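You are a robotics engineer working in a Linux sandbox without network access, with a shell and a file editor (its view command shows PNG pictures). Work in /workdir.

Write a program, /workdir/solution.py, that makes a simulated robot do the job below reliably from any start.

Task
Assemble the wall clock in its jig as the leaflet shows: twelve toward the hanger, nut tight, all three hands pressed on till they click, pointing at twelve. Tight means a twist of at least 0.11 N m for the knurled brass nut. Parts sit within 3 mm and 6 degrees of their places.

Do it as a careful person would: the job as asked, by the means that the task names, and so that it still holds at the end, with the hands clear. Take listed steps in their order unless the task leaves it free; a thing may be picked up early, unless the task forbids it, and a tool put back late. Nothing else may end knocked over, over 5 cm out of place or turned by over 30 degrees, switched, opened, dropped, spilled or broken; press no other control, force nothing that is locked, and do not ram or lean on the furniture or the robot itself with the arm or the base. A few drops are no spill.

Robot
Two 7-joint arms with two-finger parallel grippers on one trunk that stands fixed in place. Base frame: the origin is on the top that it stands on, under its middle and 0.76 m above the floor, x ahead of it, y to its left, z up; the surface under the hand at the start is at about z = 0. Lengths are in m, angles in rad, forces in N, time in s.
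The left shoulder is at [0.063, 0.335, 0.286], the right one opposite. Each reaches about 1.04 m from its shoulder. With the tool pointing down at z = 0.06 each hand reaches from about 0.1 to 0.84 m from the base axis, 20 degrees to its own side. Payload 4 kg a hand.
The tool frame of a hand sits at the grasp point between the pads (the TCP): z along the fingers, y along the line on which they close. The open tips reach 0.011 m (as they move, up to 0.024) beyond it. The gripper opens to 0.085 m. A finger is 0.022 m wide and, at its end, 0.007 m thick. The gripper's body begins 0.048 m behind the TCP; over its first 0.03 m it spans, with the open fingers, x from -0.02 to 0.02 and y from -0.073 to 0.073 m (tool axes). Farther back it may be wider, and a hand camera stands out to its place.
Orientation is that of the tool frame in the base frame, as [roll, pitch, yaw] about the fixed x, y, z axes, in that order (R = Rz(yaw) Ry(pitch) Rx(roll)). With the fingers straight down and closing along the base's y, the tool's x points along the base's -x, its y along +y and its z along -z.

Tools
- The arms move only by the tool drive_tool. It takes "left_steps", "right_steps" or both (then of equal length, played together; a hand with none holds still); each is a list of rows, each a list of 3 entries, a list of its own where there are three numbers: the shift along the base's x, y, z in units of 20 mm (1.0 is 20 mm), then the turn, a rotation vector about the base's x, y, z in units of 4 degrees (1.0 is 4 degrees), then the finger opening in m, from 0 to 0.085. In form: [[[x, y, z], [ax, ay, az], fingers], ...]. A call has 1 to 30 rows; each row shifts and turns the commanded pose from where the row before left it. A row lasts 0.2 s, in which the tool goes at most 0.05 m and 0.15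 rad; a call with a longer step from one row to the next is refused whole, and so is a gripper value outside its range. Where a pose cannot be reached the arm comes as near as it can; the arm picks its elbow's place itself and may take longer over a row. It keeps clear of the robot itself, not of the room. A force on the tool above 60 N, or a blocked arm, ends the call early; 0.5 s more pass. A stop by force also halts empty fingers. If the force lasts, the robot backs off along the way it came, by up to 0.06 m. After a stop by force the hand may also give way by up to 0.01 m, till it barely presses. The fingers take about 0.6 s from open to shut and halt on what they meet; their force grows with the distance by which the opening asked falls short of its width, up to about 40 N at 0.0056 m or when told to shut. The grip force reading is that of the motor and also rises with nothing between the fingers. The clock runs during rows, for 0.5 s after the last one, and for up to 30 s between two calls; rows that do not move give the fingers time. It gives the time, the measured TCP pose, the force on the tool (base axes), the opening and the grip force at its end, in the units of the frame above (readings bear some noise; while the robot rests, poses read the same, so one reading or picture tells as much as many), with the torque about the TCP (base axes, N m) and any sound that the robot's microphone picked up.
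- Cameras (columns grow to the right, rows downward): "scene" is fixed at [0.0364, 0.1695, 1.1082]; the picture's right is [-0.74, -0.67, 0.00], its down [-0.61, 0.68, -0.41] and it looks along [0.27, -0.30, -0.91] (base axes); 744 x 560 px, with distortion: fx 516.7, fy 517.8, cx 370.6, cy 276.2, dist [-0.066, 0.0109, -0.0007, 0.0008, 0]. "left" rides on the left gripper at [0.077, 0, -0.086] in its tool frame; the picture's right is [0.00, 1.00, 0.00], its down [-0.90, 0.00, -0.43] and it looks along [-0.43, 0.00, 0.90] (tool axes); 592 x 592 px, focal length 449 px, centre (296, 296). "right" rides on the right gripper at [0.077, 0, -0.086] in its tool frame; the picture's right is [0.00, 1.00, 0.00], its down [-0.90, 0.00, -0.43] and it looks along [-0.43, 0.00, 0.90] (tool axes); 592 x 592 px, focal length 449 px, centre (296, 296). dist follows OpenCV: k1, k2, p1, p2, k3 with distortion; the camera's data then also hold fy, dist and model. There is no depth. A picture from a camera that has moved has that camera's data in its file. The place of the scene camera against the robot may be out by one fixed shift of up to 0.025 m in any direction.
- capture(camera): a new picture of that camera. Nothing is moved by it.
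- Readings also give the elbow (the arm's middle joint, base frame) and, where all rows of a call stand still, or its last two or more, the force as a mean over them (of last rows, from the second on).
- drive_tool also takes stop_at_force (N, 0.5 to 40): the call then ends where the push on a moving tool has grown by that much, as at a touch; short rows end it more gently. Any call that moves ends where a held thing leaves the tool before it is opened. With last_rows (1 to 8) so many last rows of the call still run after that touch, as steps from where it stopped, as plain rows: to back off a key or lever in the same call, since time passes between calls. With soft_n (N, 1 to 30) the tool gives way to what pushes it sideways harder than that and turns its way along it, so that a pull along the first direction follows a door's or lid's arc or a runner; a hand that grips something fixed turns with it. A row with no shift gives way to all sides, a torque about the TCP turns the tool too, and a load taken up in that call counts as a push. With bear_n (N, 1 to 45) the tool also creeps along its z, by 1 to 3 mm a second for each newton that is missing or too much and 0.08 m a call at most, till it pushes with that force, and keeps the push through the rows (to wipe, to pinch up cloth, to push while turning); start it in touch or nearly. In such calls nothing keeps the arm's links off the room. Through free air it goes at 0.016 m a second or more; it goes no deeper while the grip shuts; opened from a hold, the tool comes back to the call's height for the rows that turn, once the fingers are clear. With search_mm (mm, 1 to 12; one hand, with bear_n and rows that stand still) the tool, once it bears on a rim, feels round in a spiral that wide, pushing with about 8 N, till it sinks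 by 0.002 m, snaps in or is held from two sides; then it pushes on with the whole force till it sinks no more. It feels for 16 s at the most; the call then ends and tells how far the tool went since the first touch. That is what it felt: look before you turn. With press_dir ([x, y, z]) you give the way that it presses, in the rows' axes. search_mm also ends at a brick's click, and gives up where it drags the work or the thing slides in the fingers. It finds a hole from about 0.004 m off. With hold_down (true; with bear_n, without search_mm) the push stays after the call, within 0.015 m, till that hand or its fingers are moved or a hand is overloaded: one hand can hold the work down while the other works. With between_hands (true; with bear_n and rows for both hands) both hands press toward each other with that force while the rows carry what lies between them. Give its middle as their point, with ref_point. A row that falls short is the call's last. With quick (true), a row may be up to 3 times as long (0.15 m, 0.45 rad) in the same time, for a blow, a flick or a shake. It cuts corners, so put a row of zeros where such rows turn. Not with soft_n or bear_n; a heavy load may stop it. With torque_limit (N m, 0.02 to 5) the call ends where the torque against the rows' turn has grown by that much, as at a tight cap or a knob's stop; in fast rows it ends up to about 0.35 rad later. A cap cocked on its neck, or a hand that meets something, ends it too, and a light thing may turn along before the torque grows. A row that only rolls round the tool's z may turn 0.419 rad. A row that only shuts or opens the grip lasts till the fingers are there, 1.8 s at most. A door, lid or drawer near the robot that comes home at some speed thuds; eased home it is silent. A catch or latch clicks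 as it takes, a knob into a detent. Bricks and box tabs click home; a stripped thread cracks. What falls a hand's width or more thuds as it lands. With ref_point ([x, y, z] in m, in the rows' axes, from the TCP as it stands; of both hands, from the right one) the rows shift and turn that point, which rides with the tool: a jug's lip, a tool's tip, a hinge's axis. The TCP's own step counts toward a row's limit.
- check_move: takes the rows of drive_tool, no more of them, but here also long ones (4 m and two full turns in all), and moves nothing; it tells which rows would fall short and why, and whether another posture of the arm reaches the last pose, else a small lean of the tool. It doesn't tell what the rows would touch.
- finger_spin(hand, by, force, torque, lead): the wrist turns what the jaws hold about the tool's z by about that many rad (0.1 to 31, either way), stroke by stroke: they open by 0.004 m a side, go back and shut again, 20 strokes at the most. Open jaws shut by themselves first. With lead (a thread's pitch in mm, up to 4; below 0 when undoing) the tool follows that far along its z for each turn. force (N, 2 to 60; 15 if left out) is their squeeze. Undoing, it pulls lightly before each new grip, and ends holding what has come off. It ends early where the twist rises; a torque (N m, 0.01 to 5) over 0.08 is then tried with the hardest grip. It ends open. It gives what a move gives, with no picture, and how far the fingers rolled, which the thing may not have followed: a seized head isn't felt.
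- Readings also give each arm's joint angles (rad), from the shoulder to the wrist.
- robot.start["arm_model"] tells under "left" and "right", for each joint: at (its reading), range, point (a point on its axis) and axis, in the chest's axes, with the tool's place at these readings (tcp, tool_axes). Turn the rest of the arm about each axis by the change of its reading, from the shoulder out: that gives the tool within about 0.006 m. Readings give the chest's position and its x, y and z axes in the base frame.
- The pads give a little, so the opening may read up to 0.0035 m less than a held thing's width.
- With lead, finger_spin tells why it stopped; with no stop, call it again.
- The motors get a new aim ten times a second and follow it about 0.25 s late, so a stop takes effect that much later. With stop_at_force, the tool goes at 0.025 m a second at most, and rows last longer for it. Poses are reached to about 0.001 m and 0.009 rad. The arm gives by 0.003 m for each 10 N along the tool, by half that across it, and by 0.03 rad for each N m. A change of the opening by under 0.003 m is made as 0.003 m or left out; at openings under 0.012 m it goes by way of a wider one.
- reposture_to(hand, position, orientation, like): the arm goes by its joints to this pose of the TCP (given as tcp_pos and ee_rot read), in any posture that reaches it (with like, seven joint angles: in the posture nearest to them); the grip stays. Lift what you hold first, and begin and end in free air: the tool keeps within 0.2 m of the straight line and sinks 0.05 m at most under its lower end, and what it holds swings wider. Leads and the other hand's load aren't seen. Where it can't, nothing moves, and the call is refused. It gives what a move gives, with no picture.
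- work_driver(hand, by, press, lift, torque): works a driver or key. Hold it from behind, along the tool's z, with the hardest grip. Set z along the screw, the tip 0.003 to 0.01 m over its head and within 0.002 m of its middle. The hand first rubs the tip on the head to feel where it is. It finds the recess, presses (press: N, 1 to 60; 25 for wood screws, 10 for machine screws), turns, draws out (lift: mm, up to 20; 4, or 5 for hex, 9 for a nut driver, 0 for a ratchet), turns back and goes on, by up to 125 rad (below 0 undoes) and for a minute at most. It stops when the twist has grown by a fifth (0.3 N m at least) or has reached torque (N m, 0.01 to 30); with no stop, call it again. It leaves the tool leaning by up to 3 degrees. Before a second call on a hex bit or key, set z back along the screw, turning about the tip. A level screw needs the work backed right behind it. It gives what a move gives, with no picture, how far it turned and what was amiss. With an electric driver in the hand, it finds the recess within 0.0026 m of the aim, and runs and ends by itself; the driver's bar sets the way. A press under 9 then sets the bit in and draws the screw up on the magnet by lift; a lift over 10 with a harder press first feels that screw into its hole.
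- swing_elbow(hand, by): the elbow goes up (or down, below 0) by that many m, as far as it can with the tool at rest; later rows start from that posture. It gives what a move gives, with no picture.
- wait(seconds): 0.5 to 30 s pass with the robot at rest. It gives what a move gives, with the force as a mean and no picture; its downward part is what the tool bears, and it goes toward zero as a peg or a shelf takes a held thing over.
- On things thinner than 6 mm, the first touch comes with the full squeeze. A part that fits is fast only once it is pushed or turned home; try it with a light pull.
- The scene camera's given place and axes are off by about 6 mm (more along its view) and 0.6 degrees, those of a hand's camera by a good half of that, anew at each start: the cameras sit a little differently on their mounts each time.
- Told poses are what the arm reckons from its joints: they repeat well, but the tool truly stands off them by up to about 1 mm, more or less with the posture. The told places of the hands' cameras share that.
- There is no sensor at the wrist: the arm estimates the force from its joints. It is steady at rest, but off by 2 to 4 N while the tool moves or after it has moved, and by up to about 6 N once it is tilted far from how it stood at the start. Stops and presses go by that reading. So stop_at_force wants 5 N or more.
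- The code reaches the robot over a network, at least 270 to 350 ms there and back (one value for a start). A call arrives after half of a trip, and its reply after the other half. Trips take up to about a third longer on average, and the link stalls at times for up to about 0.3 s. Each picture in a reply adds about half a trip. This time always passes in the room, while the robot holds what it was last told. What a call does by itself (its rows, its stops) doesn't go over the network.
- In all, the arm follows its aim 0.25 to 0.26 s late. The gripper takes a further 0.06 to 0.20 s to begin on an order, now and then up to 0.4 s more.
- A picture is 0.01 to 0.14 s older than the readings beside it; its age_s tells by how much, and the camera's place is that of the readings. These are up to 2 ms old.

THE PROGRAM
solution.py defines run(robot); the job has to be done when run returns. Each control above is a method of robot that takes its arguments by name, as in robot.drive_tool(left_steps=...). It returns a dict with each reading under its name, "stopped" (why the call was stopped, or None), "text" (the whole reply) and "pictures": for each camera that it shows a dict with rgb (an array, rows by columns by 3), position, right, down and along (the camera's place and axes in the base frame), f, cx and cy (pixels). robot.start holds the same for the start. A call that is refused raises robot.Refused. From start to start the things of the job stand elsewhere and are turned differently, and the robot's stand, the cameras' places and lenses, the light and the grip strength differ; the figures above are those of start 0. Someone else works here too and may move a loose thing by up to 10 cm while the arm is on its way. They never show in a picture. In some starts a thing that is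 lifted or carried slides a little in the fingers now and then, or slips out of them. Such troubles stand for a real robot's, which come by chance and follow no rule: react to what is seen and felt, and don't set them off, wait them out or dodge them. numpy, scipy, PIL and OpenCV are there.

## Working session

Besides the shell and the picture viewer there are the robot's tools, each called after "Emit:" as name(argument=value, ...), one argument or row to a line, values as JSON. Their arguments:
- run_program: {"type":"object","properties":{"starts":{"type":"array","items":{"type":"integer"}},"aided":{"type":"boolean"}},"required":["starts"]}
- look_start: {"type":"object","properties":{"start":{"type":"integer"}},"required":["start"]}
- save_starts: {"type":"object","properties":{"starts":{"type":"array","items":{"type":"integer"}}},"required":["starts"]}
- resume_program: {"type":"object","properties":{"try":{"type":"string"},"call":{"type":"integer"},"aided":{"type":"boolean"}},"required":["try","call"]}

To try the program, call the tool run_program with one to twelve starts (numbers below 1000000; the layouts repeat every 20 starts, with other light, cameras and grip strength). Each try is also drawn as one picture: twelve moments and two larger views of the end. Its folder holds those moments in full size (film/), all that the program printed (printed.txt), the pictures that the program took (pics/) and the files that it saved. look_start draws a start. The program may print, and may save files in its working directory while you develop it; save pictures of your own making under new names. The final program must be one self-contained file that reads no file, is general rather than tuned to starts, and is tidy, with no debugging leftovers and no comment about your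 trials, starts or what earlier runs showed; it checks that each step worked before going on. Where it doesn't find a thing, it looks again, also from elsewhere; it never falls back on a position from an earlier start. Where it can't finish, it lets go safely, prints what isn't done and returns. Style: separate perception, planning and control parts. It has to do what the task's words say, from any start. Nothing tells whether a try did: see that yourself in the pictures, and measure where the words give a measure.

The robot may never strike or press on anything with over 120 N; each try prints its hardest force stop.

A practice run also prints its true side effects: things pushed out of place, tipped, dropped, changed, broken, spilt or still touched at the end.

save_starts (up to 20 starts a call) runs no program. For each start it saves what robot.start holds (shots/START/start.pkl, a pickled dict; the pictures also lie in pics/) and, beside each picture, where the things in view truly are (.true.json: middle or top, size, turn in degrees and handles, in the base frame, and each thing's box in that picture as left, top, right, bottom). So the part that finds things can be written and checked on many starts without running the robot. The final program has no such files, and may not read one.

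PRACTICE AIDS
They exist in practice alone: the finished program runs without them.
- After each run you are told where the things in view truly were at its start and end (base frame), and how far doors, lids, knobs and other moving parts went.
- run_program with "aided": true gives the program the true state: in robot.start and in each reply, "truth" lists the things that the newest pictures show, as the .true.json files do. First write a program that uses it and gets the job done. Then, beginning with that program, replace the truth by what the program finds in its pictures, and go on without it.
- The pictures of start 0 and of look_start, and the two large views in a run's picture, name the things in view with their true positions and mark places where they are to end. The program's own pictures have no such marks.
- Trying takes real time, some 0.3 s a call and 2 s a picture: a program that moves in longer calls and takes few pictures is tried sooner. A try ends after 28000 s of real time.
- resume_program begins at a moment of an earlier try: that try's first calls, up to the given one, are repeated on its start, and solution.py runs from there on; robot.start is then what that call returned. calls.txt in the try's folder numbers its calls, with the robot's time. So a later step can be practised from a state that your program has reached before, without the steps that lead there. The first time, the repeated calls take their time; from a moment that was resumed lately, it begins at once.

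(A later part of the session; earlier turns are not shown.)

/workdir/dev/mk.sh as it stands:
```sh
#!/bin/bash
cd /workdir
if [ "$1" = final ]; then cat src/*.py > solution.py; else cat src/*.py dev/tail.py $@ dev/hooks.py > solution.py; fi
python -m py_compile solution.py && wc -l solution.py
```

```bash
cd /workdir; cat src/f_job.py
```

```text
# ======================================================================================
# The job: looking, handling, and the leaflet's steps with their checks
# ======================================================================================

SEEN = 0.27                 # the match from which a thing counts as seen
BORNE_OUT = 0.2             # the same, where touch has told already where it is
NUT_TORQUE = 0.16           # N m; more than is asked, as the wrist's reading of it is rough
THREAD_PITCH = 1.0
AIM_OFFSETS = [(0, 0), (0, 0), (0.7, 0), (-0.7, 0), (0, 0.7), (0, -0.7), (1.5, 0), (-1.5, 0),
               (0.8, 1.2), (-0.8, -1.2), (-0.8, 1.2), (0.8, -1.2), (2.4, 0), (-2.4, 0)]


class Lookout:
    """Takes the camera to where things are, and keeps the scene up to date."""

    def __init__(self, arm):
        self.arm = arm
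        self.camera = Camera()
        self.scene = None
        self.shapes = {part: part.shape for part in PARTS}
        self.views = []         # those in which a part was last found

    def look(self):
        return self.arm.photograph(self.camera)

    def travel(self, goal, opening):
        """Move the empty hand, well clear of everything."""
        points = np.r_[gripper_points(self.arm.opening), gripper_points(opening)]
        route = plan_route(self.arm.aim, goal, points, self.scene.relief(), 16)
        if route[0][2, 3] > self.arm.aim[2, 3] + 3:
            self.arm.follow(route[:1], 30)
        self.arm.opening = opening
        self.arm.follow(route, 36)

    def look_at(self, target, height, bearing=0.0, slant=14.0):
        goal = viewpoint(self.camera, np.array(target), height, bearing * DEGREE, slant * DEGREE)
        goal = self.scene.intrusion(goal) @ goal
        rise = self.scene.relief().overlap(apply(goal, gripper_points(FULL_OPENING)), 16) + 12
        self.travel(shift(z=max(rise, 0)) @ goal, FULL_OPENING)
        return self.look()

    def survey(self):
        """Find the jig and the parts, and calibrate the camera and the tool's height on the way."""
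        self.scene = scene = Scene(self.find_jig())
        scene.poses = {part: scene.board @ shift(*part.peg) for part in PARTS}
        self.touch_board()
        views = self.calibrate()
        self.arm.ease()
        self.measure_movement()
        dial = scan(DIAL.shape, views[0], scene.poses[DIAL][:3, 3], 20, [np.eye(4)], 0.8, 1)[0]
        dial = fit(DIAL.shape, dial, views, (2, 2, 2, 1, 1), 1.5).pose
        mark = twelve_mark_shape()
        twelve = fit(mark, turned_to_match(mark, dial, views[:2]), views, (0.01, 0.01, 0.01, 0.01, 5))
        if twelve.score < SEEN:
            raise Trouble("the dial's twelve was not found")
        scene.poses[DIAL] = twelve.pose
        self.shapes[DIAL] = printed_dial(views[0], twelve.pose)
        self.camera.cast = colour_cast(views[0], twelve.pose)
        tray = self.look_at(apply(scene.board, (0, -190, 10)), 260)
        outline = Shape(spacing=6).edge(rectangle(*BOARD_HALF), 0, 1, 1)
        scene.board = level(fit(outline, scene.movement, [views[0], tray], (0.3, 0.3, 0.1, 0.01, 2), 6).pose)
        scene.poses.update({part: scene.board @ shift(*part.peg) for part in PARTS if part is not DIAL})

    def find_jig(self):
        for x, y in [(0, 0), (0, -150), (0, 150), (90, 0), (-70, 0)]:
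            if x or y:
                self.arm.follow([shift(x, y) @ self.arm.HOME], 36)
            view = self.look()
            movement = locate_movement(view, (view.pose[0, 3] + 100, view.pose[1, 3], BOARD_TOP))
            if movement.score > 0.4:
                return shift(z=BOARD_TOP - movement.pose[2, 3]) @ level(movement.pose)
        raise Trouble("the movement was not found")

    def follow_jig(self):
        """Look whether the board has been moved, with all that is on it; returns whether it has."""
        scene = self.scene
        view = self.look_at(apply(scene.movement, (0, 0, 20)), 330)
        if scene.mounted(DIAL):
            before = scene.poses[DIAL]
            found = self.identify(DIAL, [view], before[:3, 3], 110, False)
        else:
            before, found = scene.movement, locate_movement(view, scene.movement[:3, 3])
        if found.score < 0.4 or np.linalg.norm((found.pose - before)[:2, 3]) < 5:
            return False
        scene.move_all(shift(z=before[2, 3] - found.pose[2, 3]) @ level(found.pose) @ inverse(level(before)))
        self.measure_shaft()
        return True

    def touch_board(self):
        """Feel the board's top beside the jig with the shut fingers, as the datum for all heights."""
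        touch = tool_pose(apply(self.scene.board, (10, -80, finger_reach(0))), 0)
        self.travel(shift(z=30) @ touch, 0)
        for start, stride in [(10, 3), (4, 1)]:
            self.arm.follow([shift(z=start) @ touch], 10)
            short = self.arm.feel(shift(z=-12) @ touch, 5, stride)
            if short < 1:
                raise Trouble("the board is not where it was seen")
            self.arm.set_datum(12 - short)
        self.arm.follow([shift(z=30) @ touch], 10)

    def calibrate(self):
        """Look at the dial from several sides till the views agree; returns them."""
        for _ in range(3):
            dial = next(self.candidates(DIAL, self.scene.poses[DIAL][:3, 3], 0.4), None)
            if dial is None:
                raise Trouble("the dial was not found")
            face = shift(*dial.pose[:3, 3]) @ shift(z=5)
            self.scene.poses[DIAL] = level(dial.pose)
            views = [self.look_at(face[:3, 3], *stance) for stance in
                     [(230, 10, 11), (165, 15, 4), (165, 0, 24), (165, 60, 22), (165, 110, 8), (230, 130, 20)]]
            face, disagreement = calibrate(self.camera, views, face)
            if disagreement < 0.2:
                self.scene.poses[DIAL] = face @ shift(z=-5)
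                return views
            self.camera.mount = CAMERA_MOUNT
        raise Trouble("the camera could not be calibrated")

    def measure_movement(self):
        """Place the shaft and the hanger exactly; their known height settles the camera's."""
        scene, shape = self.scene, movement_shape(body=False)
        target = apply(scene.movement, (8, 0, 25))
        views = [self.look_at(target, 140, *stance) for stance in [(90, 27), (45, 0), (0, 27)]]
        guesses = [shift(*guess[:2, 3], BOARD_TOP + z) @ turn(z=heading(scene.movement))
                   for guess in scan(movement_shape(body=True), views[1], scene.movement[:3, 3], 20,
                                     [turn(z=heading(scene.movement))], 0.8, 1) for z in range(-12, 13, 3)]
        found = best_of([fit(shape, guess, views, (5, 5, 3, 0.01, 3)) for guess in guesses])
        if found.score < SEEN:
            raise Trouble("the shaft was not found")
        correction = shift(z=BOARD_TOP - found.pose[2, 3])
        self.camera.mount = inverse(correction) @ self.camera.mount
        scene.poses[DIAL] = correction @ scene.poses[DIAL]
        scene.board = scene.movement = correction @ level(found.pose)

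    def measure_shaft(self):
        """Look at the shaft from two sides and place it anew: the movement has some play in the jig."""
        scene, above = self.scene, self.scene.stack_height()
        views = [self.look_at(apply(scene.movement, (0, 0, 35)), 125, bearing, 30) for bearing in (90, 0)]
        if above < HOUR.seat + HOUR.height + 1:
            shape = shaft_shape(above)
            found = best_of([fit(shape, scene.movement @ shift(x, y), views, (1.5, 1.5, 0.3, 0.01, 0.01), 0.8)
                             for x, y in itertools.product((-0.8, 0, 0.8), repeat=2)])
            if found.score > BORNE_OUT:
                scene.movement = shift(*(found.pose - scene.movement)[:2, 3]) @ scene.movement
        if scene.mounted(DIAL):
            dial, shape = scene.poses[DIAL], self.shapes[DIAL]
            found = fit(shape, dial, views, (1, 1, 1, 2, 3))
            if found.score < SEEN + 0.1:
                found = best_of([found, fit(shape, turned_to_match(shape, dial, views), views, (1, 1, 1, 2, 3))])
            if found.score > SEEN:
                scene.poses[DIAL] = found.pose
        return views

    def identify(self, part, views, centre, radius, thorough):
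        found = recognise(part, views, np.array(centre), radius, thorough)
        if self.shapes[part] is part.shape:
            return found
        shape = self.shapes[part]
        return fit(shape, turned_to_match(shape, found.pose, views), views, (3, 3, 3, 3, 3))

    def confirm(self, part, pose, views):
        """The best fit of a part about where it is believed to be."""
        guesses = [pose @ shift(*s) for s in [(0, 0, 0), (0, 0, 2.5), (0, 0, -2.5), (2, 0, 0), (-2, 0, 0)]]
        if part is NUT:
            guesses += [pose @ shift(z=z) for z in (-5, 5)]
        if part.kind == "hand":
            guesses += [pose @ turn(0, 6 * DEGREE, a * DEGREE) for a in (-5, 0, 5)]
        play = (2, 2, 0.7, 2, 6) if len(views) == 1 else (2, 2, 2, 4, 6)
        return best_of([fit(self.shapes[part], guess, views, play, 2.5) for guess in guesses])

    def inspect(self, part, place):
        """Look closely at a place from three sides; gives the part's likeliest pose there, and the views."""
        height = 260 if part is DIAL else 170
        views = [self.look_at(place, height, *stance) for stance in [(150, 22), (60, 22), (0, 0)]]
        found = self.identify(part, views, place, 45 if part.kind == "hand" else 20, True)
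        if not self.scene.on_shaft(found.pose):
            sinkage = self.scene.relief(without=part).sinkage(part, found.pose)
            if abs(sinkage) < 2:
                found.pose = shift(z=sinkage) @ found.pose
            elif abs(sinkage) > 5:
                found.score *= 0.7
        return found, views

    def candidates(self, part, near, least):
        """Sightings that may be the part, from round a place and then from further and further off."""
        scene = self.scene
        spots = apply(scene.board, [(x, y, 10) for x in (0, -120, 100) for y in range(-300, 301, 150)])
        spots = sorted(spots, key=lambda spot: np.linalg.norm(spot - near))
        for bearing, spot in [(0, near), (90, near), (170, near), *itertools.product([0], spots)]:
            self.arm.ease()
            view = self.look_at((*spot[:2], BOARD_TOP + 10), 330 if part is DIAL else 260, bearing)
            relief, sightings = scene.relief(without=part), []
            for x, y in [(0, 0)] if part is DIAL else itertools.product((-45, 45), (-90, 0, 90)):
                centre = apply(turn(z=bearing * DEGREE), (x, y, 0)) + spot
                centre[2] = BOARD_TOP + 10 if relief.floor(centre) > BOARD_TOP - 1 else 10
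                sightings.append(self.identify(part, [view], centre, 110 if part is DIAL else 50, False))
            sightings.sort(key=lambda sighting: -sighting.score)
            yield from (sighting for sighting in sightings[:2] if sighting.score > least)

    def search(self, part):
        """Look for a lost part; gives it, and the views that show it."""
        near, tried = self.scene.last_seen[part], []
        for candidate in self.candidates(part, near, BORNE_OUT):
            place = part.middle(candidate.pose)
            if any(np.linalg.norm((place - other)[:2]) < 15 for other in tried):
                continue
            found, views = self.inspect(part, place)
            if found.score > SEEN:
                return found, views
            tried.append(place)
            if len(tried) == 10:
                break
        raise Trouble(f"the {part.name} was not found")

    def find(self, part):
        """Bring a part's pose in the scene up to date."""
        scene = self.scene
        if part in scene.poses:
            pose = scene.poses[part]
            if scene.mounted(part):
                views, least = self.measure_shaft(), BORNE_OUT
            else:
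                views, least = [self.look_at(part.middle(pose), 230 if part is DIAL else 150)], SEEN + 0.1
            found = self.confirm(part, pose, views)
            if found.score > least:
                scene.poses[part], self.views = found.pose, views
                return
            if self.follow_jig():
                self.find(part)
                return
            scene.lose(part, part.middle(pose))
        found, self.views = self.search(part)
        scene.poses[part] = found.pose

    def still_there(self, part):
        """Refine the pose of the part just found with one more view; returns whether that bears it out."""
        pose, view = self.scene.poses[part], self.look()
        found = self.confirm(part, pose, [*self.views, view])
        least = 0.1 if self.scene.mounted(part) else BORNE_OUT
        if np.linalg.norm((found.pose - pose)[:3, 3]) > 3 or match(self.shapes[part], found.pose, [view]) < least:
            self.scene.lose(part, part.middle(pose))
            return False
        self.scene.poses[part] = found.pose
        return True

    def check_held(self, part, held):
        """Where a held part is in the tool's frame now: it may have slid in the fingers."""
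        view, shape = self.look(), self.shapes[part]
        found = fit(shape, view.tool @ held, [view], (1.0, 1.0, 0.4, 2.5, 4), 1.5)
        slid = best_of([fit(shape, view.tool @ nudged(held, np.r_[x, 0, 0, 0, pitch * DEGREE, 0]), [view],
                            (3, 1.0, 1.5, 8, 4))
                        for x in (-7, -3.5, 0, 3.5, 7) for pitch in (-16, 0, 16)])
        if slid.score > 1.5 * found.score + 0.03:
            found = slid
        return inverse(view.tool) @ found.pose if found.score > BORNE_OUT else held


@dataclass
class Load:
    """What is in the fingers."""
    part: Part
    held: np.ndarray        # its pose in the tool's frame
    width: float

    def points(self):
        """Points on it and on the gripper, in the tool's frame."""
        skin = self.part.shape.skin[::11 if self.part is DIAL else 3]
        return np.r_[gripper_points(self.width), apply(self.held, skin)]


class Assembler:
    """Carries out the leaflet's steps."""

    def __init__(self, robot):
        self.arm = WorkingArm(robot)
        self.helper = HelpingArm(robot)
        self.eyes = Lookout(self.arm)
        self.load = None
        self.failed_grasps = []
        self.fastened = set()   # the nut once it is tight, and the hands that have clicked
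        self.clicks_counted = 0
        self.done = []

    @property
    def scene(self):
        return self.eyes.scene

    def assemble(self):
        self.helper.stow()
        self.arm.go_home()
        self.eyes.survey()
        for part in PARTS:
            self.fit_part(part)
            self.done.append(part)
            self.scene.twelve = self.scene.twist(DIAL) / 2 if NUT in self.done else 0.0

    def fit_part(self, part):
        """Look where the part is and take the next step from there, till it is seen to be fitted."""
        upset = False
        for _ in range(20):
            try:
                if upset:
                    self.recover()
                upset = False
                self.arm.ease()
                self.eyes.find(part)
                step = self.next_step(part)
                if step is None:
                    return
                step(part)
            except Setback as setback:
                print(f"{part.name}: {setback}; trying again")
                upset = True
        raise Trouble(f"the {part.name} could not be fitted")

    def next_step(self, part):
        scene, fastened = self.scene, part in self.fastened
        needs_fastening = part is NUT or part.kind == "hand"
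        if not scene.mounted(part) or scene.rise(part) > (part.slack if needs_fastening else 2.5):
            return self.bring
        if abs(scene.twist(DIAL if part is NUT else part)) > (4.5 if fastened else 2.5) * DEGREE:
            return self.straighten_dial if part is NUT else self.straighten
        if needs_fastening and (not fastened or scene.rise(part) > 1.5):
            return self.tighten_nut if part is NUT else self.press_hand
        return None

    # ---- Handling

    def holding(self):
        return self.load is not None and self.arm.width > max(self.load.width - 2.5, 1.0)

    def require_hold(self):
        if not self.holding():
            raise Setback("it left the fingers")

    def take_hold(self, part):
        """Close the fingers on a part, after a last look from just over it."""
        arm, scene = self.arm, self.scene
        pose = scene.poses[part]
        grasp = plan_grasp(scene, part, pose, self.failed_grasps)
        if grasp is None:
            raise Trouble(f"the {part.name} lies where the fingers can't get at it")
        self.eyes.travel(grasp.tool @ shift(z=-part.height - 14), grasp.opening)
        if not self.eyes.still_there(part):
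            raise Setback("it is no longer where it was")
        self.failed_grasps.append(grasp.tool)
        grasp.tool = shift(*apply(scene.poses[part], grasp.site) - apply(pose, grasp.site)) @ grasp.tool
        arm.follow([grasp.tool @ shift(z=-part.height - 7)], 8)
        if arm.feel(grasp.tool, 5) > grasp.spare + 1:
            raise Setback("the fingers met something")
        grasp.tool = arm.pose
        arm.grip(part.width - 4 if part is GASKET and not grasp.by_faces else 0)
        if not max(grasp.width - 3.5, 0.6) < arm.width < grasp.width + 3.5:
            raise Setback("the fingers missed it")
        self.load = Load(part, gripped(grasp, scene.poses.pop(part)), arm.width)

    def lift(self):
        """Draw the held part slowly up off whatever it sits on."""
        rise = self.scene.relief().overlap(apply(self.arm.aim, self.load.points()), 2)
        self.arm.follow([shift(z=max(rise, 0) + 3) @ self.arm.aim], 5)
        self.require_hold()

    def carry(self, goal, via=()):
        self.arm.follow(plan_route(self.arm.aim, goal, self.load.points(), self.scene.relief(), 7, via, low=True), 12)
        self.require_hold()

    def review_hold(self):
        """Look at the part in the fingers; returns whether it has slid there."""
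        load, before = self.load, self.load.held
        load.held = self.eyes.check_held(load.part, before)
        if np.linalg.norm((load.held - before)[:3, 3]) > 2.5:   # what lies under it may mislead: look again beside that
            self.arm.follow([shift(z=8) @ self.arm.aim, shift(0, -25, 8) @ self.arm.aim], 8)
            self.require_hold()
            load.held = self.eyes.check_held(load.part, before)
        return np.linalg.norm((load.held - before)[:3, 3]) > 1.2

    def bring(self, part):
        """Take a part to the shaft or, where the grip is unfit for that, to the board for a better one."""
        self.fastened.discard(part)
        self.clicks_counted = self.arm.clicks
        self.take_hold(part)
        self.lift()
        self.failed_grasps.clear()
        self.review_hold()
        if self.thread_on():
            self.release()
        else:
            self.set_down()
            self.eyes.measure_shaft()

    def thread_on(self):
        """Take the held part down over the shaft, feeling round for it; returns whether it went on."""
        arm, scene, load = self.arm, self.scene, self.load
        hover = shift(z=SHAFT_TOP + 6 - load.part.seat)
        goal = mounting_pose(scene, load.part, load.held)
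        if goal is None:
            return False
        self.carry(hover @ goal, lane(scene, load.part, arm.aim[:3, 3]))
        misses = 0
        for _ in range(len(AIM_OFFSETS) + 4):
            if self.review_hold():
                misses = 0
            goal = mounting_pose(scene, load.part, load.held)
            if goal is None or misses == len(AIM_OFFSETS):
                break
            goal = shift(*AIM_OFFSETS[misses]) @ goal
            if np.linalg.norm(step_between(arm.aim, hover @ goal)) > 0.3:
                arm.follow([shift(z=-1.5) @ hover @ goal], 5)
            short = arm.feel(shift(z=0.6) @ goal, 5)
            self.require_hold()
            if short + 0.6 < load.part.slack:
                return True
            arm.follow([hover @ goal], 6)
            self.require_hold()
            misses += 1
        return False

    def turn_over(self, plan):
        """Pass the held hand's blade to the other arm, which rolls it upright, and take its hub back."""
        arm, helper, load = self.arm, self.helper, self.load
        self.carry(plan.offer)
        try:
            helper.reposture(plan.roll[0] @ shift(z=-120), helper.REACHING_JOINTS)
            helper.opening = 24
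            helper.follow([plan.roll[0] @ shift(z=-60), plan.roll[0]], 12)
            helper.grip(0)
            if helper.width < 0.4:
                raise Setback("the other hand missed its blade")
            arm.grip(30)
            arm.follow([arm.aim @ shift(z=-25)], 10)
            helper.follow(plan.roll, 10)
            arm.follow([plan.retake @ shift(z=-25), plan.retake], 10)
            arm.grip(0)
            load.held, load.width = inverse(plan.retake) @ plan.upright, load.part.width
        finally:
            helper.grip(24)
            helper.follow([helper.aim @ shift(z=-120)], 15)
            helper.stow()
        self.require_hold()

    def set_down(self):
        load = self.load
        goal = plan_set_down(self.scene, load.part, load.held, self.arm.aim, load.width + 8)
        if goal is None:
            raise Setback("there is no room to put it down")
        self.carry(shift(z=12) @ goal)
        self.arm.feel(shift(z=0.5) @ goal, 5)
        self.release()

    def release(self):
        load, self.load = self.load, None
        self.scene.poses[load.part] = self.arm.pose @ load.held
        self.arm.grip(max(load.width + 9, 15))
        self.back_off()

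    def back_off(self):
        self.arm.follow([self.arm.aim @ shift(z=-22)], 10)

    def recover(self):
        """After a setback, get the fingers empty and clear."""
        if self.holding():
            with suppress(Setback):
                self.lift()
                self.set_down()
        if self.holding():
            self.arm.feel(shift(z=-self.arm.aim[2, 3]) @ self.arm.aim, 5)
            self.release()
        if self.load is None:
            self.arm.grip(max(self.arm.width + 6, self.arm.opening))
        else:
            self.scene.lose(self.load.part, self.load.part.middle(self.arm.pose @ self.load.held))
            self.load = None
        self.back_off()

    # ---- Work on the shaft

    def straighten(self, part):
        """Turn the dial or a hand on the shaft till it points at twelve."""
        angle = -self.scene.twist(part)
        if abs(angle) > 20 * DEGREE and part not in self.fastened and self.scene.stack_height() < part.seat + 9:
            return self.bring(part)
        self.take_hold(part)
        self.arm.follow(turning_path(self.scene, self.arm.aim, np.clip(angle, -20 * DEGREE, 20 * DEGREE)), 3)
        self.release()

    def straighten_dial(self, nut):
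        """Turn the dial under the nut, which is eased first if it is tight."""
        if nut in self.fastened:
            self.undo_nut(0.5)
            self.eyes.find(DIAL)
        self.straighten(DIAL)

    def reach_round_nut(self):
        self.eyes.travel(shift(z=30) @ nut_grip(self.scene), NUT.width + 12)

    def turn_nut(self, angle, torque):
        """Turn the nut from a fresh hold low round it; returns whether it resisted."""
        self.arm.grip(NUT.width + 12)
        if self.arm.feel(shift(z=max(angle, 0) / (2 * np.pi) * THREAD_PITCH) @ nut_grip(self.scene), 5) > 4:
            raise Setback("the fingers met something")
        return self.arm.screw(angle, np.sign(angle) * THREAD_PITCH, torque)

    def leave_nut(self):
        self.arm.grip(NUT.width + 12)
        self.arm.go_home()

    def undo_nut(self, turns):
        self.fastened.discard(NUT)
        self.reach_round_nut()
        self.turn_nut(-2 * np.pi * turns, 2 * NUT_TORQUE)
        self.leave_nut()

    def tighten_nut(self, nut):
        """Screw the nut down till it resists three times in a row.

        One that jammed on the way is undone first, and one that doesn't bite is put on anew.
        """
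        if nut in self.fastened:
            self.undo_nut(2)
        self.reach_round_nut()
        to_go, stops = 2 * np.pi * (max(self.scene.rise(nut), 0) / THREAD_PITCH + 1), 0
        while to_go > 0 and stops < 3:
            angle = 0.6 if stops else np.clip(to_go, 0.6, 4 * np.pi)
            stops = stops + 1 if self.turn_nut(angle, NUT_TORQUE) else 0
            to_go -= min(angle, 0.2) if stops else angle
        self.leave_nut()
        self.scene.poses[nut] = self.scene.seat(nut)
        if stops == 3:
            self.fastened.add(nut)
            return
        self.eyes.find(nut)
        if self.scene.rise(nut) > 4.5:
            self.bring(nut)

    def press_hand(self, part):
        """Press on the hub with the fingertips, either side of the shaft, till the hand clicks."""
        arm, scene = self.arm, self.scene
        top = part.shape.skin[:, 2].max() + (2 if part is SECOND else 0)
        home = tool_pose(apply(scene.seat(part), (0, 0, top + finger_reach(8))), heading(scene.movement))
        self.eyes.travel(shift(z=SHAFT_TOP + 12 - part.seat) @ home, 20)
        arm.grip(0 if part is SECOND else 8)
        arm.feel(home, 5)
        for force in (24, 34):
            if arm.clicks == self.clicks_counted:
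                arm.feel(shift(z=-force * 0.6) @ home, force, 1.0)
        if arm.clicks > self.clicks_counted:
            self.fastened.add(part)
        self.clicks_counted = arm.clicks
        arm.grip(13)
        self.back_off()

    def withdraw(self):
        """Leave the hand empty, open and well above the work."""
        if self.scene is not None:
            if self.done != PARTS:
                self.recover()
            self.eyes.travel(tool_pose(apply(self.scene.board, (0, 0, 220)), 0), FULL_OPENING)


def run(robot):
    assembler = Assembler(robot)
    try:
        assembler.assemble()
    except (Trouble, Setback, robot.Refused) as trouble:
        print("Stopped:", trouble)
    try:
        assembler.withdraw()
    except (Setback, robot.Refused) as trouble:
        print("Could not withdraw the hand:", trouble)
    missing = [part.name for part in PARTS if part not in assembler.done]
    print("Not fitted: " + ", ".join(missing) if missing else "The clock is assembled.")
```

```bash
cd /workdir; cat src/c_perception.py
```

```text
# ======================================================================================
# Perception: finding shapes in the hand camera's pictures
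# ======================================================================================

OPPONENT_COLOURS = np.array([[0.33, 0.8, 0.3], [0.33, -0.8, 0.3], [0.33, 0, -0.6]], np.float32)
# Colours as (log red/green, log green/blue) against the dial's face: middle and spread.
COLOURS = {"grey": ((-0.05, -0.1), (0.12, 0.16)), "ivory": ((0, 0), (0.12, 0.25)),
           "yellow": ((0.25, 0.95), (0.16, 0.35)), "red": ((1.0, 0), (0.35, 0.25))}


def edge_field(rgb, blur):
    """Per pixel a complex number: twice the direction across the edge, of size 1 on its crest."""
    channels = cv2.GaussianBlur(rgb @ OPPONENT_COLOURS, (0, 0), blur)
    slope = cv2.Sobel(channels, -1, 1, 0) + 1j * cv2.Sobel(channels, -1, 0, 1)
    power = (np.abs(slope) ** 2).sum(2).astype(np.float32)
    grain = 6 * np.median(power[power > 0]) + 30
    return ((slope ** 2).sum(2) / (cv2.dilate(power, np.ones((5, 5))) + grain)).astype(np.complex64)


def hue(rgb):
    return -np.diff(np.log(rgb + 6.0), axis=-1)


def sample(image, pixels):
    """The image's values at an array of (column, row) places."""
    if np.iscomplexobj(image):
        pair = sample(image[..., None].view(np.float32), pixels)
        return pair[..., 0] + 1j * pair[..., 1]
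    grid = pixels.astype(np.float32).reshape(len(pixels), -1, 2)
    values = cv2.remap(image, grid, None, cv2.INTER_LINEAR, borderMode=cv2.BORDER_REPLICATE)
    return values.reshape(pixels.shape[:-1] + image.shape[2:])


class Camera:
    """What is learnt about the hand camera: its seat on the tool and its colour cast."""

    def __init__(self):
        self.mount = CAMERA_MOUNT
        self.cast = np.array([0.02, 0.06])

    def likeness(self, rgb, colour):
        middle, spread = COLOURS[colour]
        return np.exp(-0.5 * (((hue(rgb) - self.cast - middle) / spread) ** 2).sum(-1))


class View:
    """A picture, with the tool's pose and the fingers' opening when it was taken."""

    def __init__(self, picture, tool, opening, camera):
        self.rgb = picture["rgb"].astype(np.float32)
        self.focal = picture["f"]
        self.centre = np.array([picture["cx"], picture["cy"]]) - 0.5
        self.tool, self.opening, self.camera = tool, opening, camera
        self.edges = edge_field(self.rgb, 0.9)

    @property
    def pose(self):
        return self.tool @ self.camera.mount

    def project(self, points):
        local = apply(inverse(self.pose), points)
        return self.centre + self.focal * local[..., :2] / np.maximum(local[..., 2:], 1.0)

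    def rays(self, pixels):
        return at_height((pixels - self.centre) / self.focal, 1) @ self.pose[:3, :3].T

    def shows(self, points):
        """Which points lie in the picture and are not behind a finger."""
        pixels = self.project(points)
        shown = ((pixels > 3) & (pixels < np.array(self.rgb.shape[1::-1]) - 4)).all(-1)
        eye = self.camera.mount[:3, 3]
        sight = apply(inverse(self.tool), points) - eye
        for x, lowest, thick in [(19, 38, 1), (11, -1, 0), (7, 1, 1), (0, -1, 1), (-11, -1, 0)]:
            share = (x - eye[0]) / np.minimum(sight[..., 0], -1e-6)
            out = np.abs(eye[1] + share * sight[..., 1]) - self.opening / 2
            depth = eye[2] + share * sight[..., 2]
            rise = finger_reach(self.opening) - depth
            back = np.where(rise > 38, 60, 15 if thick else 8)
            shown &= ~((share < 1) & (rise > lowest) & ((out > -1) & (out < back) | (depth < -47.5)))
        return shown

    def flatten(self, plane, half, cell):
        """The picture laid onto a square of a plane, and which of it is shown."""
        steps = np.arange(-half, half + cell / 2, cell)
        points = apply(plane, np.stack([*np.meshgrid(steps, steps), np.zeros((len(steps),) * 2)], -1))
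        shrink = cell * self.focal / np.linalg.norm(plane[:3, 3] - self.pose[:3, 3])
        smooth = cv2.GaussianBlur(self.rgb, (0, 0), 0.4 * shrink) if shrink > 1.3 else self.rgb
        return sample(smooth, self.project(points)), self.shows(points)

    def trace(self, shape, pose):
        """A shape's visible edges: their points, pixels, normals in the picture and weights."""
        points, runs, clearness = shape.contour(apply(inverse(pose), self.pose[:3, 3]))
        ends = self.project(apply(pose, points + runs))
        points = apply(pose, points)
        pixels = self.project(points)
        weights = clearness * np.linalg.norm(ends - pixels, axis=1)
        shown = self.shows(points)
        normals = unit(ends - pixels)[:, ::-1] * (1, -1)
        seen_share = weights[shown].sum() / weights.sum()
        return points[shown], pixels[shown], normals[shown], weights[shown], seen_share

    def edge_strength(self, pixels, normals, offsets):
        """How well the picture's edges agree with the given ones, at offsets along their normals."""
        field = sample(self.edges, pixels[:, None] + offsets[:, None] * normals[:, None])
        agreement = field * (normals[:, :1] - 1j * normals[:, 1:]) ** 2
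        return np.maximum(agreement.real - 0.7 * np.abs(agreement.imag), 0)


@dataclass
class Sighting:
    pose: np.ndarray
    score: float


def edge_equations(shape, pose, view, window):
    """Normal equations for the step that brings a shape's edges onto the nearest ones seen."""
    points, pixels, normals, weights, _ = view.trace(shape, pose)
    if len(points) < 8:
        return np.zeros((6, 6)), np.zeros(6)
    offsets = np.arange(-np.ceil(2 * window) - 1, np.ceil(2 * window) + 2)
    strength = view.edge_strength(pixels, normals, offsets)
    before, at, after = strength[:, :-2], strength[:, 1:-1], strength[:, 2:]
    crests = offsets[1:-1] + 0.5 * (after - before) / np.maximum(2 * at - before - after, 1e-3)
    pull = ((at >= before) & (at > after)) * at * np.exp(-0.5 * (crests / window) ** 2)
    best = np.arange(len(points)), pull.argmax(1)
    local = apply(inverse(view.pose), points)
    slopes = np.c_[normals, -(normals * local[:, :2]).sum(1) / local[:, 2]] * view.focal / local[:, 2:]
    slopes = slopes @ view.pose[:3, :3].T
    jacobian = np.c_[slopes, np.cross(points - pose[:3, 3], slopes)]
    weighted = jacobian.T * (pull[best] * weights / (6 * window ** 2))
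    return weighted @ jacobian, weighted @ crests[best]


def match(shape, pose, views, slop=0.6):
    """From 0 to 1, how well the pictures bear out a shape at a pose, in its edges' worst direction."""
    found = expected = 0.0
    colours, shares = [], []
    for view in views:
        points, pixels, normals, weights, share = view.trace(shape, pose)
        if share < 0.2:
            continue
        shares.append(share)
        support = view.edge_strength(pixels, normals, np.linspace(-slop, slop, 5)).max(1)
        facing = weights[:, None] * (normals @ circle(1, 0, np.pi)[::4].T) ** 2
        found += weights.sum() * (support @ facing / (facing.sum(0) + 0.01 * weights.sum())).min()
        expected += weights.sum()
        core = apply(pose, shape.core)
        core = core[view.shows(core)]
        if len(core):
            colours.append(view.camera.likeness(sample(view.rgb, view.project(core)), shape.colour).mean())
    if not shares:
        return 0.0
    colour = min(1.0, 0.3 + 1.6 * np.mean(colours)) if colours else 1.0
    return found / expected * colour * min(1.0, max(shares) / 0.5)


def fit(shape, guess, views, play, reach=3.0):
    """Fit a shape to the pictures, from a guess that is within about reach.

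    play: the guess's standard errors in (x, y, z, tilt, heading), as mm and degrees.
    """
    stiffness = np.diag(1 / np.r_[play[:3], np.array(play)[[3, 3, 4]] * DEGREE] ** 2)
    pose = guess
    scales = [v.focal / np.linalg.norm(guess[:3, 3] - v.pose[:3, 3]) for v in views]
    for share in [1, 1, 0.7, 0.5, 0.35, 0.25, 0.15, 0.1, 0, 0]:
        matrix, vector = stiffness, stiffness @ step_between(pose, guess)
        for view, scale in zip(views, scales):
            more = edge_equations(shape, pose, view, max(1.0, 0.7 * reach * share * scale))
            matrix, vector = matrix + more[0], vector + more[1]
        pose = nudged(pose, np.linalg.solve(matrix, vector))
    return Sighting(pose, match(shape, pose, views))


def scan(shape, view, centre, radius, attitudes, cell=0.8, count=4):
    """Slide a shape in each attitude over a picture, round a point; gives the likeliest poses."""
    extent = np.linalg.norm(shape.edges[:, :3], axis=1).max() + 6
    margin = int(np.ceil(extent / cell))
    half = (int(radius / cell) + margin) * cell
    rgb, shown = view.flatten(shift(*centre), half, cell)
    edges = cv2.GaussianBlur(edge_field(rgb, 0.8)[..., None].view(np.float32), (0, 0), 1.0)
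    field = np.dstack([edges, view.camera.likeness(rgb, shape.colour)]).astype(np.float32) * shown[..., None]
    eye = view.pose[:3, 3] - centre

    def cells(points):
        return (eye[:2] + (points - eye)[:, :2] * eye[2] / (eye[2] - points[:, 2:])) / cell

    hits = []
    for attitude in attitudes:
        points, runs, clearness = shape.contour(apply(inverse(attitude), eye))
        places = cells(apply(attitude, points))
        runs = (cells(apply(attitude, points + runs)) - places) @ (1j, 1)
        strokes = clearness * runs ** 2 / (np.abs(runs) + 1e-9)
        strokes = np.conj(strokes) / np.abs(strokes).sum()
        core = cells(apply(attitude, shape.core))
        spots = np.rint(np.r_[places, core]).astype(int)
        corner = spots.min(0)
        template = np.zeros((*(spots.max(0) - corner + 1)[::-1], 3), np.float32)
        values = np.r_[np.c_[strokes.real, strokes.imag, np.zeros(len(strokes))],
                       np.tile([0, 0, 0.3 / len(core)], (len(core), 1))]
        np.add.at(template, tuple((spots - corner).T[::-1]), values)
        first = np.maximum(corner + margin, 0)
        last = first + 2 * int(radius / cell) + template.shape[1::-1]
        scores = cv2.matchTemplate(field[first[1]:last[1], first[0]:last[0]], template, cv2.TM_CCORR)
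        for _ in range(2):
            _, score, _, spot = cv2.minMaxLoc(scores)
            place = (first + spot - corner) * cell - half
            hits.append((score, shift(*(centre + np.r_[place, 0])) @ attitude))
            cv2.circle(scores, spot, int(6 / cell), -1, -1)
    hits.sort(key=lambda hit: -hit[0])
    return [pose for _, pose in hits[:count]]


def headings(count):
    return [turn(z=2 * np.pi * k / count) for k in range(count)]


def attitudes(part, thorough):
    """The ways in which a part may lie, in groups that are searched for one by one."""
    def leaning(angles, ways):
        return [way @ turn(y=angle * DEGREE) for angle in angles for way in ways]

    if part.kind == "dial":
        return [[np.eye(4)], leaning((12, 24, 36), headings(12))]
    if part.kind == "ring":
        return [[np.eye(4)], leaning((25, 50), headings(8)), leaning([90], headings(24)[:12])]
    rolls = (0, 90, -90, 180, 45, -45) if thorough else (0, 90, -90)
    pitches = (3, -28, 28) if thorough else (3,)
    return [[lean @ turn(x=roll * DEGREE) for lean in leaning(pitches, headings(48))] for roll in rolls]


def best_of(sightings):
    return max(sightings, key=lambda sighting: sighting.score, default=Sighting(np.eye(4), 0.0))


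def turned_to_match(shape, pose, views):
    """The pose turned about its own axis to where the shape matches best."""
    return max((pose @ way for way in headings(180)), key=lambda p: match(shape, p, views, 1.5))


def recognise(part, views, centre, radius, thorough):
    """Search round a point for a part lying in any way; more views than one give its depth."""
    cell = 1.5 if part.kind == "dial" else 0.8
    sightings = []
    for view, group in itertools.product(views, attitudes(part, thorough)):
        for pose in scan(part.shape, view, centre, radius, group, cell, 2):
            if len(views) > 1:
                ray = pose[:3, 3] - view.pose[:3, 3]
                deeper = [shift(*(ray * z / ray[2])) @ pose for z in np.arange(-15, 15.1, 1.25) * cell / 0.8]
                pose = max(deeper, key=lambda p: match(part.shape, p, views, 3.0))
            sightings.append(fit(part.shape, pose, views, (5, 5, 5, 15, 10), 3 * cell))
    best = best_of(sightings)
    if part.kind == "ring" and best.pose[2, 2] < 0:
        best.pose = best.pose @ shift(z=part.height) @ turn(x=np.pi)
    return best_of([best, fit(part.shape, best.pose, views, (5, 5, 5, 15, 10), 1.5)])


def locate_movement(view, centre):
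    shape = movement_shape(body=True)
    guesses = scan(shape, view, centre, 150, headings(48), 1.0, 6)
    return best_of([fit(shape, guess, [view], (5, 5, 3, 0.1, 10)) for guess in guesses])


def follow_marks(views, face, levels):
    """Where the same marks of the dial's face lie in each picture, and which of them were found."""
    half, cell = 80, 0.4
    flats = []
    for view in views:
        rgb, shown = view.flatten(face, half, cell)
        grey = rgb.mean(2)
        even = cv2.GaussianBlur(grey, (0, 0), 1.0) / (cv2.GaussianBlur(grey, (0, 0), 14) + 10)
        flats.append((np.clip(150 * even, 0, 255).astype(np.uint8), cv2.erode(np.uint8(shown), np.ones((21, 21)))))
    radius = np.hypot(*(np.indices(flats[0][0].shape) * cell - half))
    mask = np.uint8((radius > 12) & (radius < 60)) * flats[0][1]
    marks = cv2.goodFeaturesToTrack(flats[0][0], 80, 0.05, 12, mask=mask, blockSize=9)
    if marks is None:
        return None, np.zeros((len(views), 0), bool)
    pixels, found = [], []
    for view, (flat, shown) in zip(views, flats):
        places, status, error = cv2.calcOpticalFlowPyrLK(flats[0][0], flat, marks, None, maxLevel=levels)
        pixels.append(view.project(apply(face, at_height(places[:, 0] * cell - half, 0))))
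        found.append((status[:, 0] > 0) & (error[:, 0] < 12) & (sample(shown, places[:, 0]) > 0))
    return pixels, np.array(found)


def calibrate(camera, views, face):
    """Correct the camera's seat till all views agree on a level face, whose height is found too.

    Returns that face and the disagreement that is left, in mm.
    """
    def seat(x):
        return nudged(CAMERA_MOUNT, np.r_[x[:2], 0, x[3:] / 200])

    def disagreement(x):
        camera.mount = seat(x)
        rays = np.array([view.rays(p) for view, p in zip(views, pixels)])
        eyes = np.array([view.pose[:3, 3] for view in views])[:, None]
        places = (eyes + rays * (x[2] - eyes[..., 2:]) / rays[..., 2:])[..., :2]
        middle = (places * found[..., None]).sum(0) / np.maximum(found.sum(0), 1)[:, None]
        return (places - middle)[found].ravel()

    x = np.array([0, 0, face[2, 3], 0, 0, 0], float)
    for levels in (4, 2, 1):
        camera.mount = seat(x)
        pixels, found = follow_marks(views, face, levels)
        if found.sum(1).min() < 8:
            return face, np.inf
        x = least_squares(disagreement, x, loss="soft_l1", f_scale=0.2).x
        face = shift(*face[:2, 3], x[2])
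    return face, np.median(np.abs(disagreement(x)))


def printed_dial(view, pose):
    """The dial's shape together with the edges of its print, as a view shows them."""
    half, cell = 68, 0.4
    rgb, shown = view.flatten(pose @ shift(z=5), half, cell)
    field = edge_field(rgb, 1.2)
    crests = cv2.Canny(np.uint8(cv2.GaussianBlur(rgb, (0, 0), 1.2)), 40, 90, L2gradient=True) > 0
    rows, columns = np.nonzero(crests & shown & (np.abs(field) > 0.7))
    places, across = np.c_[columns, rows] * cell - half, np.angle(field[rows, columns]) / 2
    keep = (np.hypot(*places.T) > 14) & (np.hypot(*places.T) < 66)
    shape = dial_shape()
    for place, angle in list(zip(places[keep], across[keep]))[::max(1, keep.sum() // 700)]:
        run = 0.7 * np.array([-np.sin(angle), np.cos(angle)])
        shape.edge(np.array([place - run, place + run]), 5)
    return shape


def colour_cast(view, dial):
    """The hue that the dial's ivory face takes in this camera."""
    return np.median(hue(sample(view.rgb, view.project(apply(dial, DIAL.shape.core)))), axis=0)
```

```bash
cd /workdir; cat dev/tail.py dev/hooks.py dev/x_drop.py dev/x_common.py dev/x3.py dev/t14.py dev/ed.py dev/p.sh; ls; ls runs 2>/dev/null | tail -5
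```

```text
# ---------------------------------------------------------------- development logging
import pickle, time, traceback
np.set_printoptions(precision=1, suppress=True, linewidth=250)
_TN={'gasket':'rubber gasket','dial':'berry clock dial','washer':'steel washer','nut':'knurled brass nut','hour hand':'hour hand','minute hand':'minute hand','second hand':'second hand'}
_HUB={'hour hand':17.5,'minute hand':28,'second hand':28.5}
_LIMIT=[1700,700]; _LOG=[]; _TRUTH={}; _CTX={'clock':0,'pics':0}
def _show(p): return '%s t%s h%.1f'%(p[:3,3],np.degrees(np.arctan2(p[:2,2],p[2,2])).round(),np.degrees(heading(p)))
import builtins; _DBG=open('dbg.txt','w')
def _say(*a): builtins.print('[%d c%d p%d]'%(_CTX['clock'],len(_LOG),_CTX['pics']),*a,file=_DBG,flush=True)
def print(*a,**k): _say('>>',*a); builtins.print(*a,**k) if 'again' not in str(a) else None
class _Spy:
    def __init__(s,r): s._r=r; s.start=r.start; s.Refused=r.Refused
    def __getattr__(s,n):
        def f(**kw):
            if _CTX['clock']>_LIMIT[0] or time.process_time()>_LIMIT[1]: raise RuntimeError('out of time')
            r=getattr(s._r,n)(**kw); keep={k:v for k,v in r.items() if k!='pictures'}
            keep['pictures']={k:dict(v,rgb=cv2.imencode('.png',v['rgb'])[1]) for k,v in (r.get('pictures') or {}).items()}
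            _CTX['pics']+=len(keep['pictures']); _CTX['clock']=r.get('clock',_CTX['clock']); _LOG.append((n,kw,keep))
            for t in r.get('truth') or []: _TRUTH[t['name']]=t
            if n=='reposture_to' and len(_LOG)>2: _say('  home',kw['hand'])
            if n!='capture':
                ex=[l for l in r['text'].split('\n') if not l.startswith(('left_','right_','chest','clock','left joints','right joints','stopped','head pan'))]
                if n=='finger_spin' and not r['stopped'] and kw['by']>12: pass
                elif ex or (r['stopped'] and 'as much as was asked' not in r['stopped']): _say('  !!',n,r['stopped'],ex,r['left_tcp_pos'],r['left_width'],np.round(r['left_joint angles'],1) if n=='finger_spin' else '')
            return r
        return f
def _wrap(owner,name,fn):
    old=getattr(owner,name) if owner is not None else globals()[name]
    def new(*a,**k):
        r=old(*a,**k)
        try: fn(r,*a,**k)
        except Exception: traceback.print_exc()
        return r
    setattr(owner,name,new) if owner is not None else globals().__setitem__(name,new)
def _tr(part):
    t=_TRUTH.get(_TN[part.name])
    if not t or 'foot_top_z' not in t: return ''
    a=np.radians(t['yaw']+90); c=np.array(t['centre'][:2])*1000-_HUB.get(part.name,0)*np.array([np.cos(a),np.sin(a)])
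    return ' TRUE %s z%.0f h%.0f t%s'%(c,t['foot_top_z'][0]*1000,t['yaw']+90,t['tilt'])
_wrap(Lookout,'survey',lambda r,s:_say('survey mov',_show(s.scene.movement),'board h%.2f'%np.degrees(heading(s.scene.board)),'datum %.2f'%s.arm.datum,'mount',(s.camera.mount-CAMERA_MOUNT)[:3,3],'off',np.mean(s.arm.offsets,0),'cast',s.camera.cast*100))
_wrap(None,'calibrate',lambda r,*a:r[1]>0.1 and _say('calib %.3f'%r[1]))
_wrap(Lookout,'measure_shaft',lambda r,s:_say('shaft %.2f %.2f'%tuple(s.scene.movement[:2,3])))
_wrap(Lookout,'confirm',lambda r,s,p,pose,v:_say(' confirm',p.name,len(v),_show(r.pose)+' %.2f'%r.score,_tr(p)) if (r.score<0.45 or s.scene.on_shaft(r.pose) or len(v)>2) else None)
_wrap(Lookout,'inspect',lambda r,s,p,pl:_say(' inspect',p.name,_show(r[0].pose),'%.2f'%r[0].score,_tr(p)))
_wrap(Lookout,'check_held',lambda r,s,p,h:np.linalg.norm(step_between(h,r)*[1,1,1,20,20,20])>0.8 and _say(' held',p.name,step_between(h,r)[:3],np.degrees(step_between(h,r)[3:]),_tr(p)))
_wrap(None,'plan_grasp',lambda r,sc,p,*a:(not r or r.cost>0.5) and _say(' grasp',p.name,r and (r.tool[:3,3],np.degrees(np.hstack(bearing_and_lean(r.tool))),'cost %.1f open %.0f spare %.1f'%(r.cost,r.opening,r.spare),r.site,r.by_faces)))
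_wrap(Arm,'feel',lambda r,s,g,f,*a:r>1 and _say('  feel',f,'short %.1f'%r,'F',s.reply['left_force']))
_wrap(None,'plan_set_down',lambda r,sc,p,h,*a:r is not None and _say(' set down',_show(r@h),np.degrees(np.hstack(bearing_and_lean(r)))))
_run=run
def run(robot):
    try: _run(_Spy(robot))
    except Exception: traceback.print_exc(file=__import__('sys').stdout)
    _say('end cpu %.0f'%time.process_time())
    pickle.dump((dict(robot.start,pictures={}),_LOG),open('log.pkl','wb'))

_DROPPED=set(); _carry=Assembler.carry
def _dropping(s,goal,via=()):
    part=s.load.part
    rng=np.random.default_rng(int(abs(s.arm.robot.start['left_tcp_pos'][0])*1e5+s.eyes.camera.cast[1]*0)+PARTS.index(part)+_SEED)
    if part in _DROPPED or rng.random()>_SHARE.get(part.name,1): _DROPPED.add(part); return _carry(s,goal,via)
    _DROPPED.add(part)
    route=plan_route(s.arm.aim,goal,s.load.points(),s.scene.relief(),7,via,True); k=max(1,int(len(route)*rng.uniform(0.1,0.92)))
    steps=s.arm.steps_through(route[:k+2],12); w=s.arm.opening
    row=lambda st,o:[(st[:3]/20).tolist(),(st[3:]/(4*DEGREE)).tolist(),o/1000]
    rows=[row(st,w) for st in steps[:-2]]+[row(st,s.load.width+14) for st in steps[-2:]]
    for i in range(0,len(rows),30): s.arm.reply=s.arm.robot.drive_tool(left_steps=rows[i:i+30])
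    s.arm.aim=s.arm.pose; s.arm.grip(0); s.eyes.look(); _say('DROP',part.name,'%d/%d'%(k,len(route)),'from',(s.arm.pose@s.load.held)[:3,3],_tr(part))
    s.require_hold()
Assembler.carry=_dropping
_SEED=0; _SHARE={}

class Lab(Assembler):
    """Experiments from the truth, with no survey."""
    def setup(s,home=True):
        if home: s.helper.stow(); s.arm.go_home()
        s.eyes.look(); t=_TRUTH['clock work board']; s.eyes.scene=Scene(shift(t['centre'][0]*1000,t['centre'][1]*1000-1.7,40))
        s.scene.poses={p:s.scene.board@shift(*p.peg) for p in PARTS}
    def true(s,part):
        s.eyes.look(); t=_TRUTH[_TN[part.name]]; a=np.radians(t['yaw']+90); c=np.array(t['centre'][:2])*1000-_HUB.get(part.name,0)*np.array([np.cos(a),np.sin(a)])
        return shift(c[0],c[1]-1.7,t['foot_top_z'][0]*1000)@turn(z=a)
    def st(s): return 'p%s w%.1f f%.0f F%s'%(s.arm.pose[:3,3],s.arm.width,s.arm.reply['left_finger_force'],s.arm.reply['left_force'])

def _js(a): return np.round(a.reply[a.side+'_joint angles'],2).tolist(), a.reply[a.side+'_elbow']
_wrap(Arm,'follow',lambda r,s,*a:_say('   ',s.side,_show(s.pose),_js(s),'F',s.reply[s.side+'_force'],'w%.1f'%s.width))
_wrap(Arm,'grip',lambda r,s,*a:_say('   grip',s.side,'F',s.reply[s.side+'_force'],'w%.1f'%s.width))
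_wrap(Arm,'reposture',lambda r,s,*a:_say('   rep',s.side,_show(s.pose),_js(s)))
class Assembler(Lab):
    def assemble(s):
        s.setup()
        part=MINUTE
        s.eyes.views=[]; s.eyes.still_there=lambda p:True
        s.scene.poses[part]=s.true(part)@shift(z=0); s.scene.poses[part][2,3]=54.3
        s.take_hold(part); s.lift()
        real=s.load.held; s.load.held=real@shift(z=6)@turn(x=np.pi-0.01)
        plan=plan_handover(s.scene,s.load.held)
        old=s.helper.grip
        def g(o): old(o); s.arm.robot.capture(camera='scene'); s.eyes.look()
        s.helper.grip=g
        s.turn_over(plan); s.set_down(); s.eyes.look_at(s.scene.poses[part][:3,3],200); _say(_tr(part)); s.done=PARTS
from data import *
np.set_printoptions(precision=2,suppress=True,linewidth=250)
seen=set()
for f in sorted(glob.glob('/workdir/shots/*/start.pkl'))[:20]:
    s=pickle.load(open(f,'rb')); print(np.array(s['right_joint angles']).round(1).tolist(),end=' ')
print()
st,L=pickle.load(open('/workdir/runs/023_start202/log.pkl','rb'))
class R: start=st
H=HelpingArm(R)
def ik(T,like):
    like=np.array(like,float)
    return least_squares(lambda q:np.r_[step_between(H.pose_at(q),T)*[1,1,1,200,200,200],(q-like)*1.0],like).x
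def elbow(q):
    m=st['arm_model']['right']; P=shift(*1000*np.array(m['point'][3]))
    for axis,point,ch in reversed(list(zip(m['axis'],m['point'],q-m['at']))[:3]):
        pv=shift(*1000*np.array(point)); P=pv@turn(*ch*np.array(axis))@inverse(pv)@P
    return P[:3,3]+[0,0,286]
up=shift(310,10,130)@turn(z=-95*DEGREE)@turn(y=-45*DEGREE)
B=shift(19+finger_reach(0),0,5.15)@turn(y=-np.pi/2)
q={}
for psi in (-90,0,90):
    for back in (0,70):
        T=up@B@turn(z=psi*DEGREE)@shift(z=-back); q[psi,back]=ik(T,(0.5,0.4,0.1,2.4,-1.7,0.6,-0.3+psi*DEGREE*S.__dict__.get('SG',1))); print(psi,back,q[psi,back],elbow(q[psi,back]).round(),T[:3,0].round(1))
def path(a,b):
    for t in np.linspace(0,1,7):
        x=a+t*(b-a); h=apply(H.pose_at(x),np.r_[HAND_HULL,[(0,0,24)]]); print('   ',H.pose_at(x)[:3,3].round(),'hull',h.min(0).round(),h.max(0).round(),'elbow',elbow(x).round())
mid=np.array([0.3,0.1,0.0,1.9,0,1.2,0.0])
path(H.stowed_joints,mid); print(); path(mid,q[90,70]);print(); path(mid,q[-90,70])
B,C,P,K,J=['/workdir/src/%s.py'%n for n in ('b_things','c_perception','d_planning','e_control','f_job')]
def sub(f,a,b):
    s=open(f).read(); assert s.count(a)==1,(f,a,s.count(a)); open(f,'w').write(s.replace(a,b))
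def between(f,a,b,new):
    s=open(f).read(); i=s.index(a); j=s.index(b,i) if b else len(s); open(f,'w').write(s[:i]+new+s[j:])
#!/bin/bash
grep -v "head pan, tilt: \[[-0-9., ]*\]'\] \[\|feel 5 short 1[12]\.\|feel 5 short [12]\.\|\] shaft " $(ls /workdir/runs/$1/dbg.txt /workdir/runs/$1/printed.txt 2>/dev/null | head -1) | sed -e 's/the force on the tool changed by as much as was asked; the commanded pose now lies on the row.s line, as far along as the tool got/F/; s/; the commanded pose is now the measured one//; s/left hand out of reach, approached as far as the arm can//; s/the twist at the wrist rose to the torque asked for/TWIST/; s/.head pan[^]]*\]., //; s/(1 is at the shoulder)//; s/stopped in row [0-9]* (left hand)://; s/np.False_//;s/array//g; s/  */ /g' | sed -n "${2:-1},${3:-60}p" | cut -c1-${4:-190}
__pycache__
dev
pics
runs
shots
solution.py
src
start0
view
022_start208
022_start209
022_start210
022_start211
023_start202
```

```bash
cd /workdir; dev/mk.sh
```

```text
1754 solution.py
```

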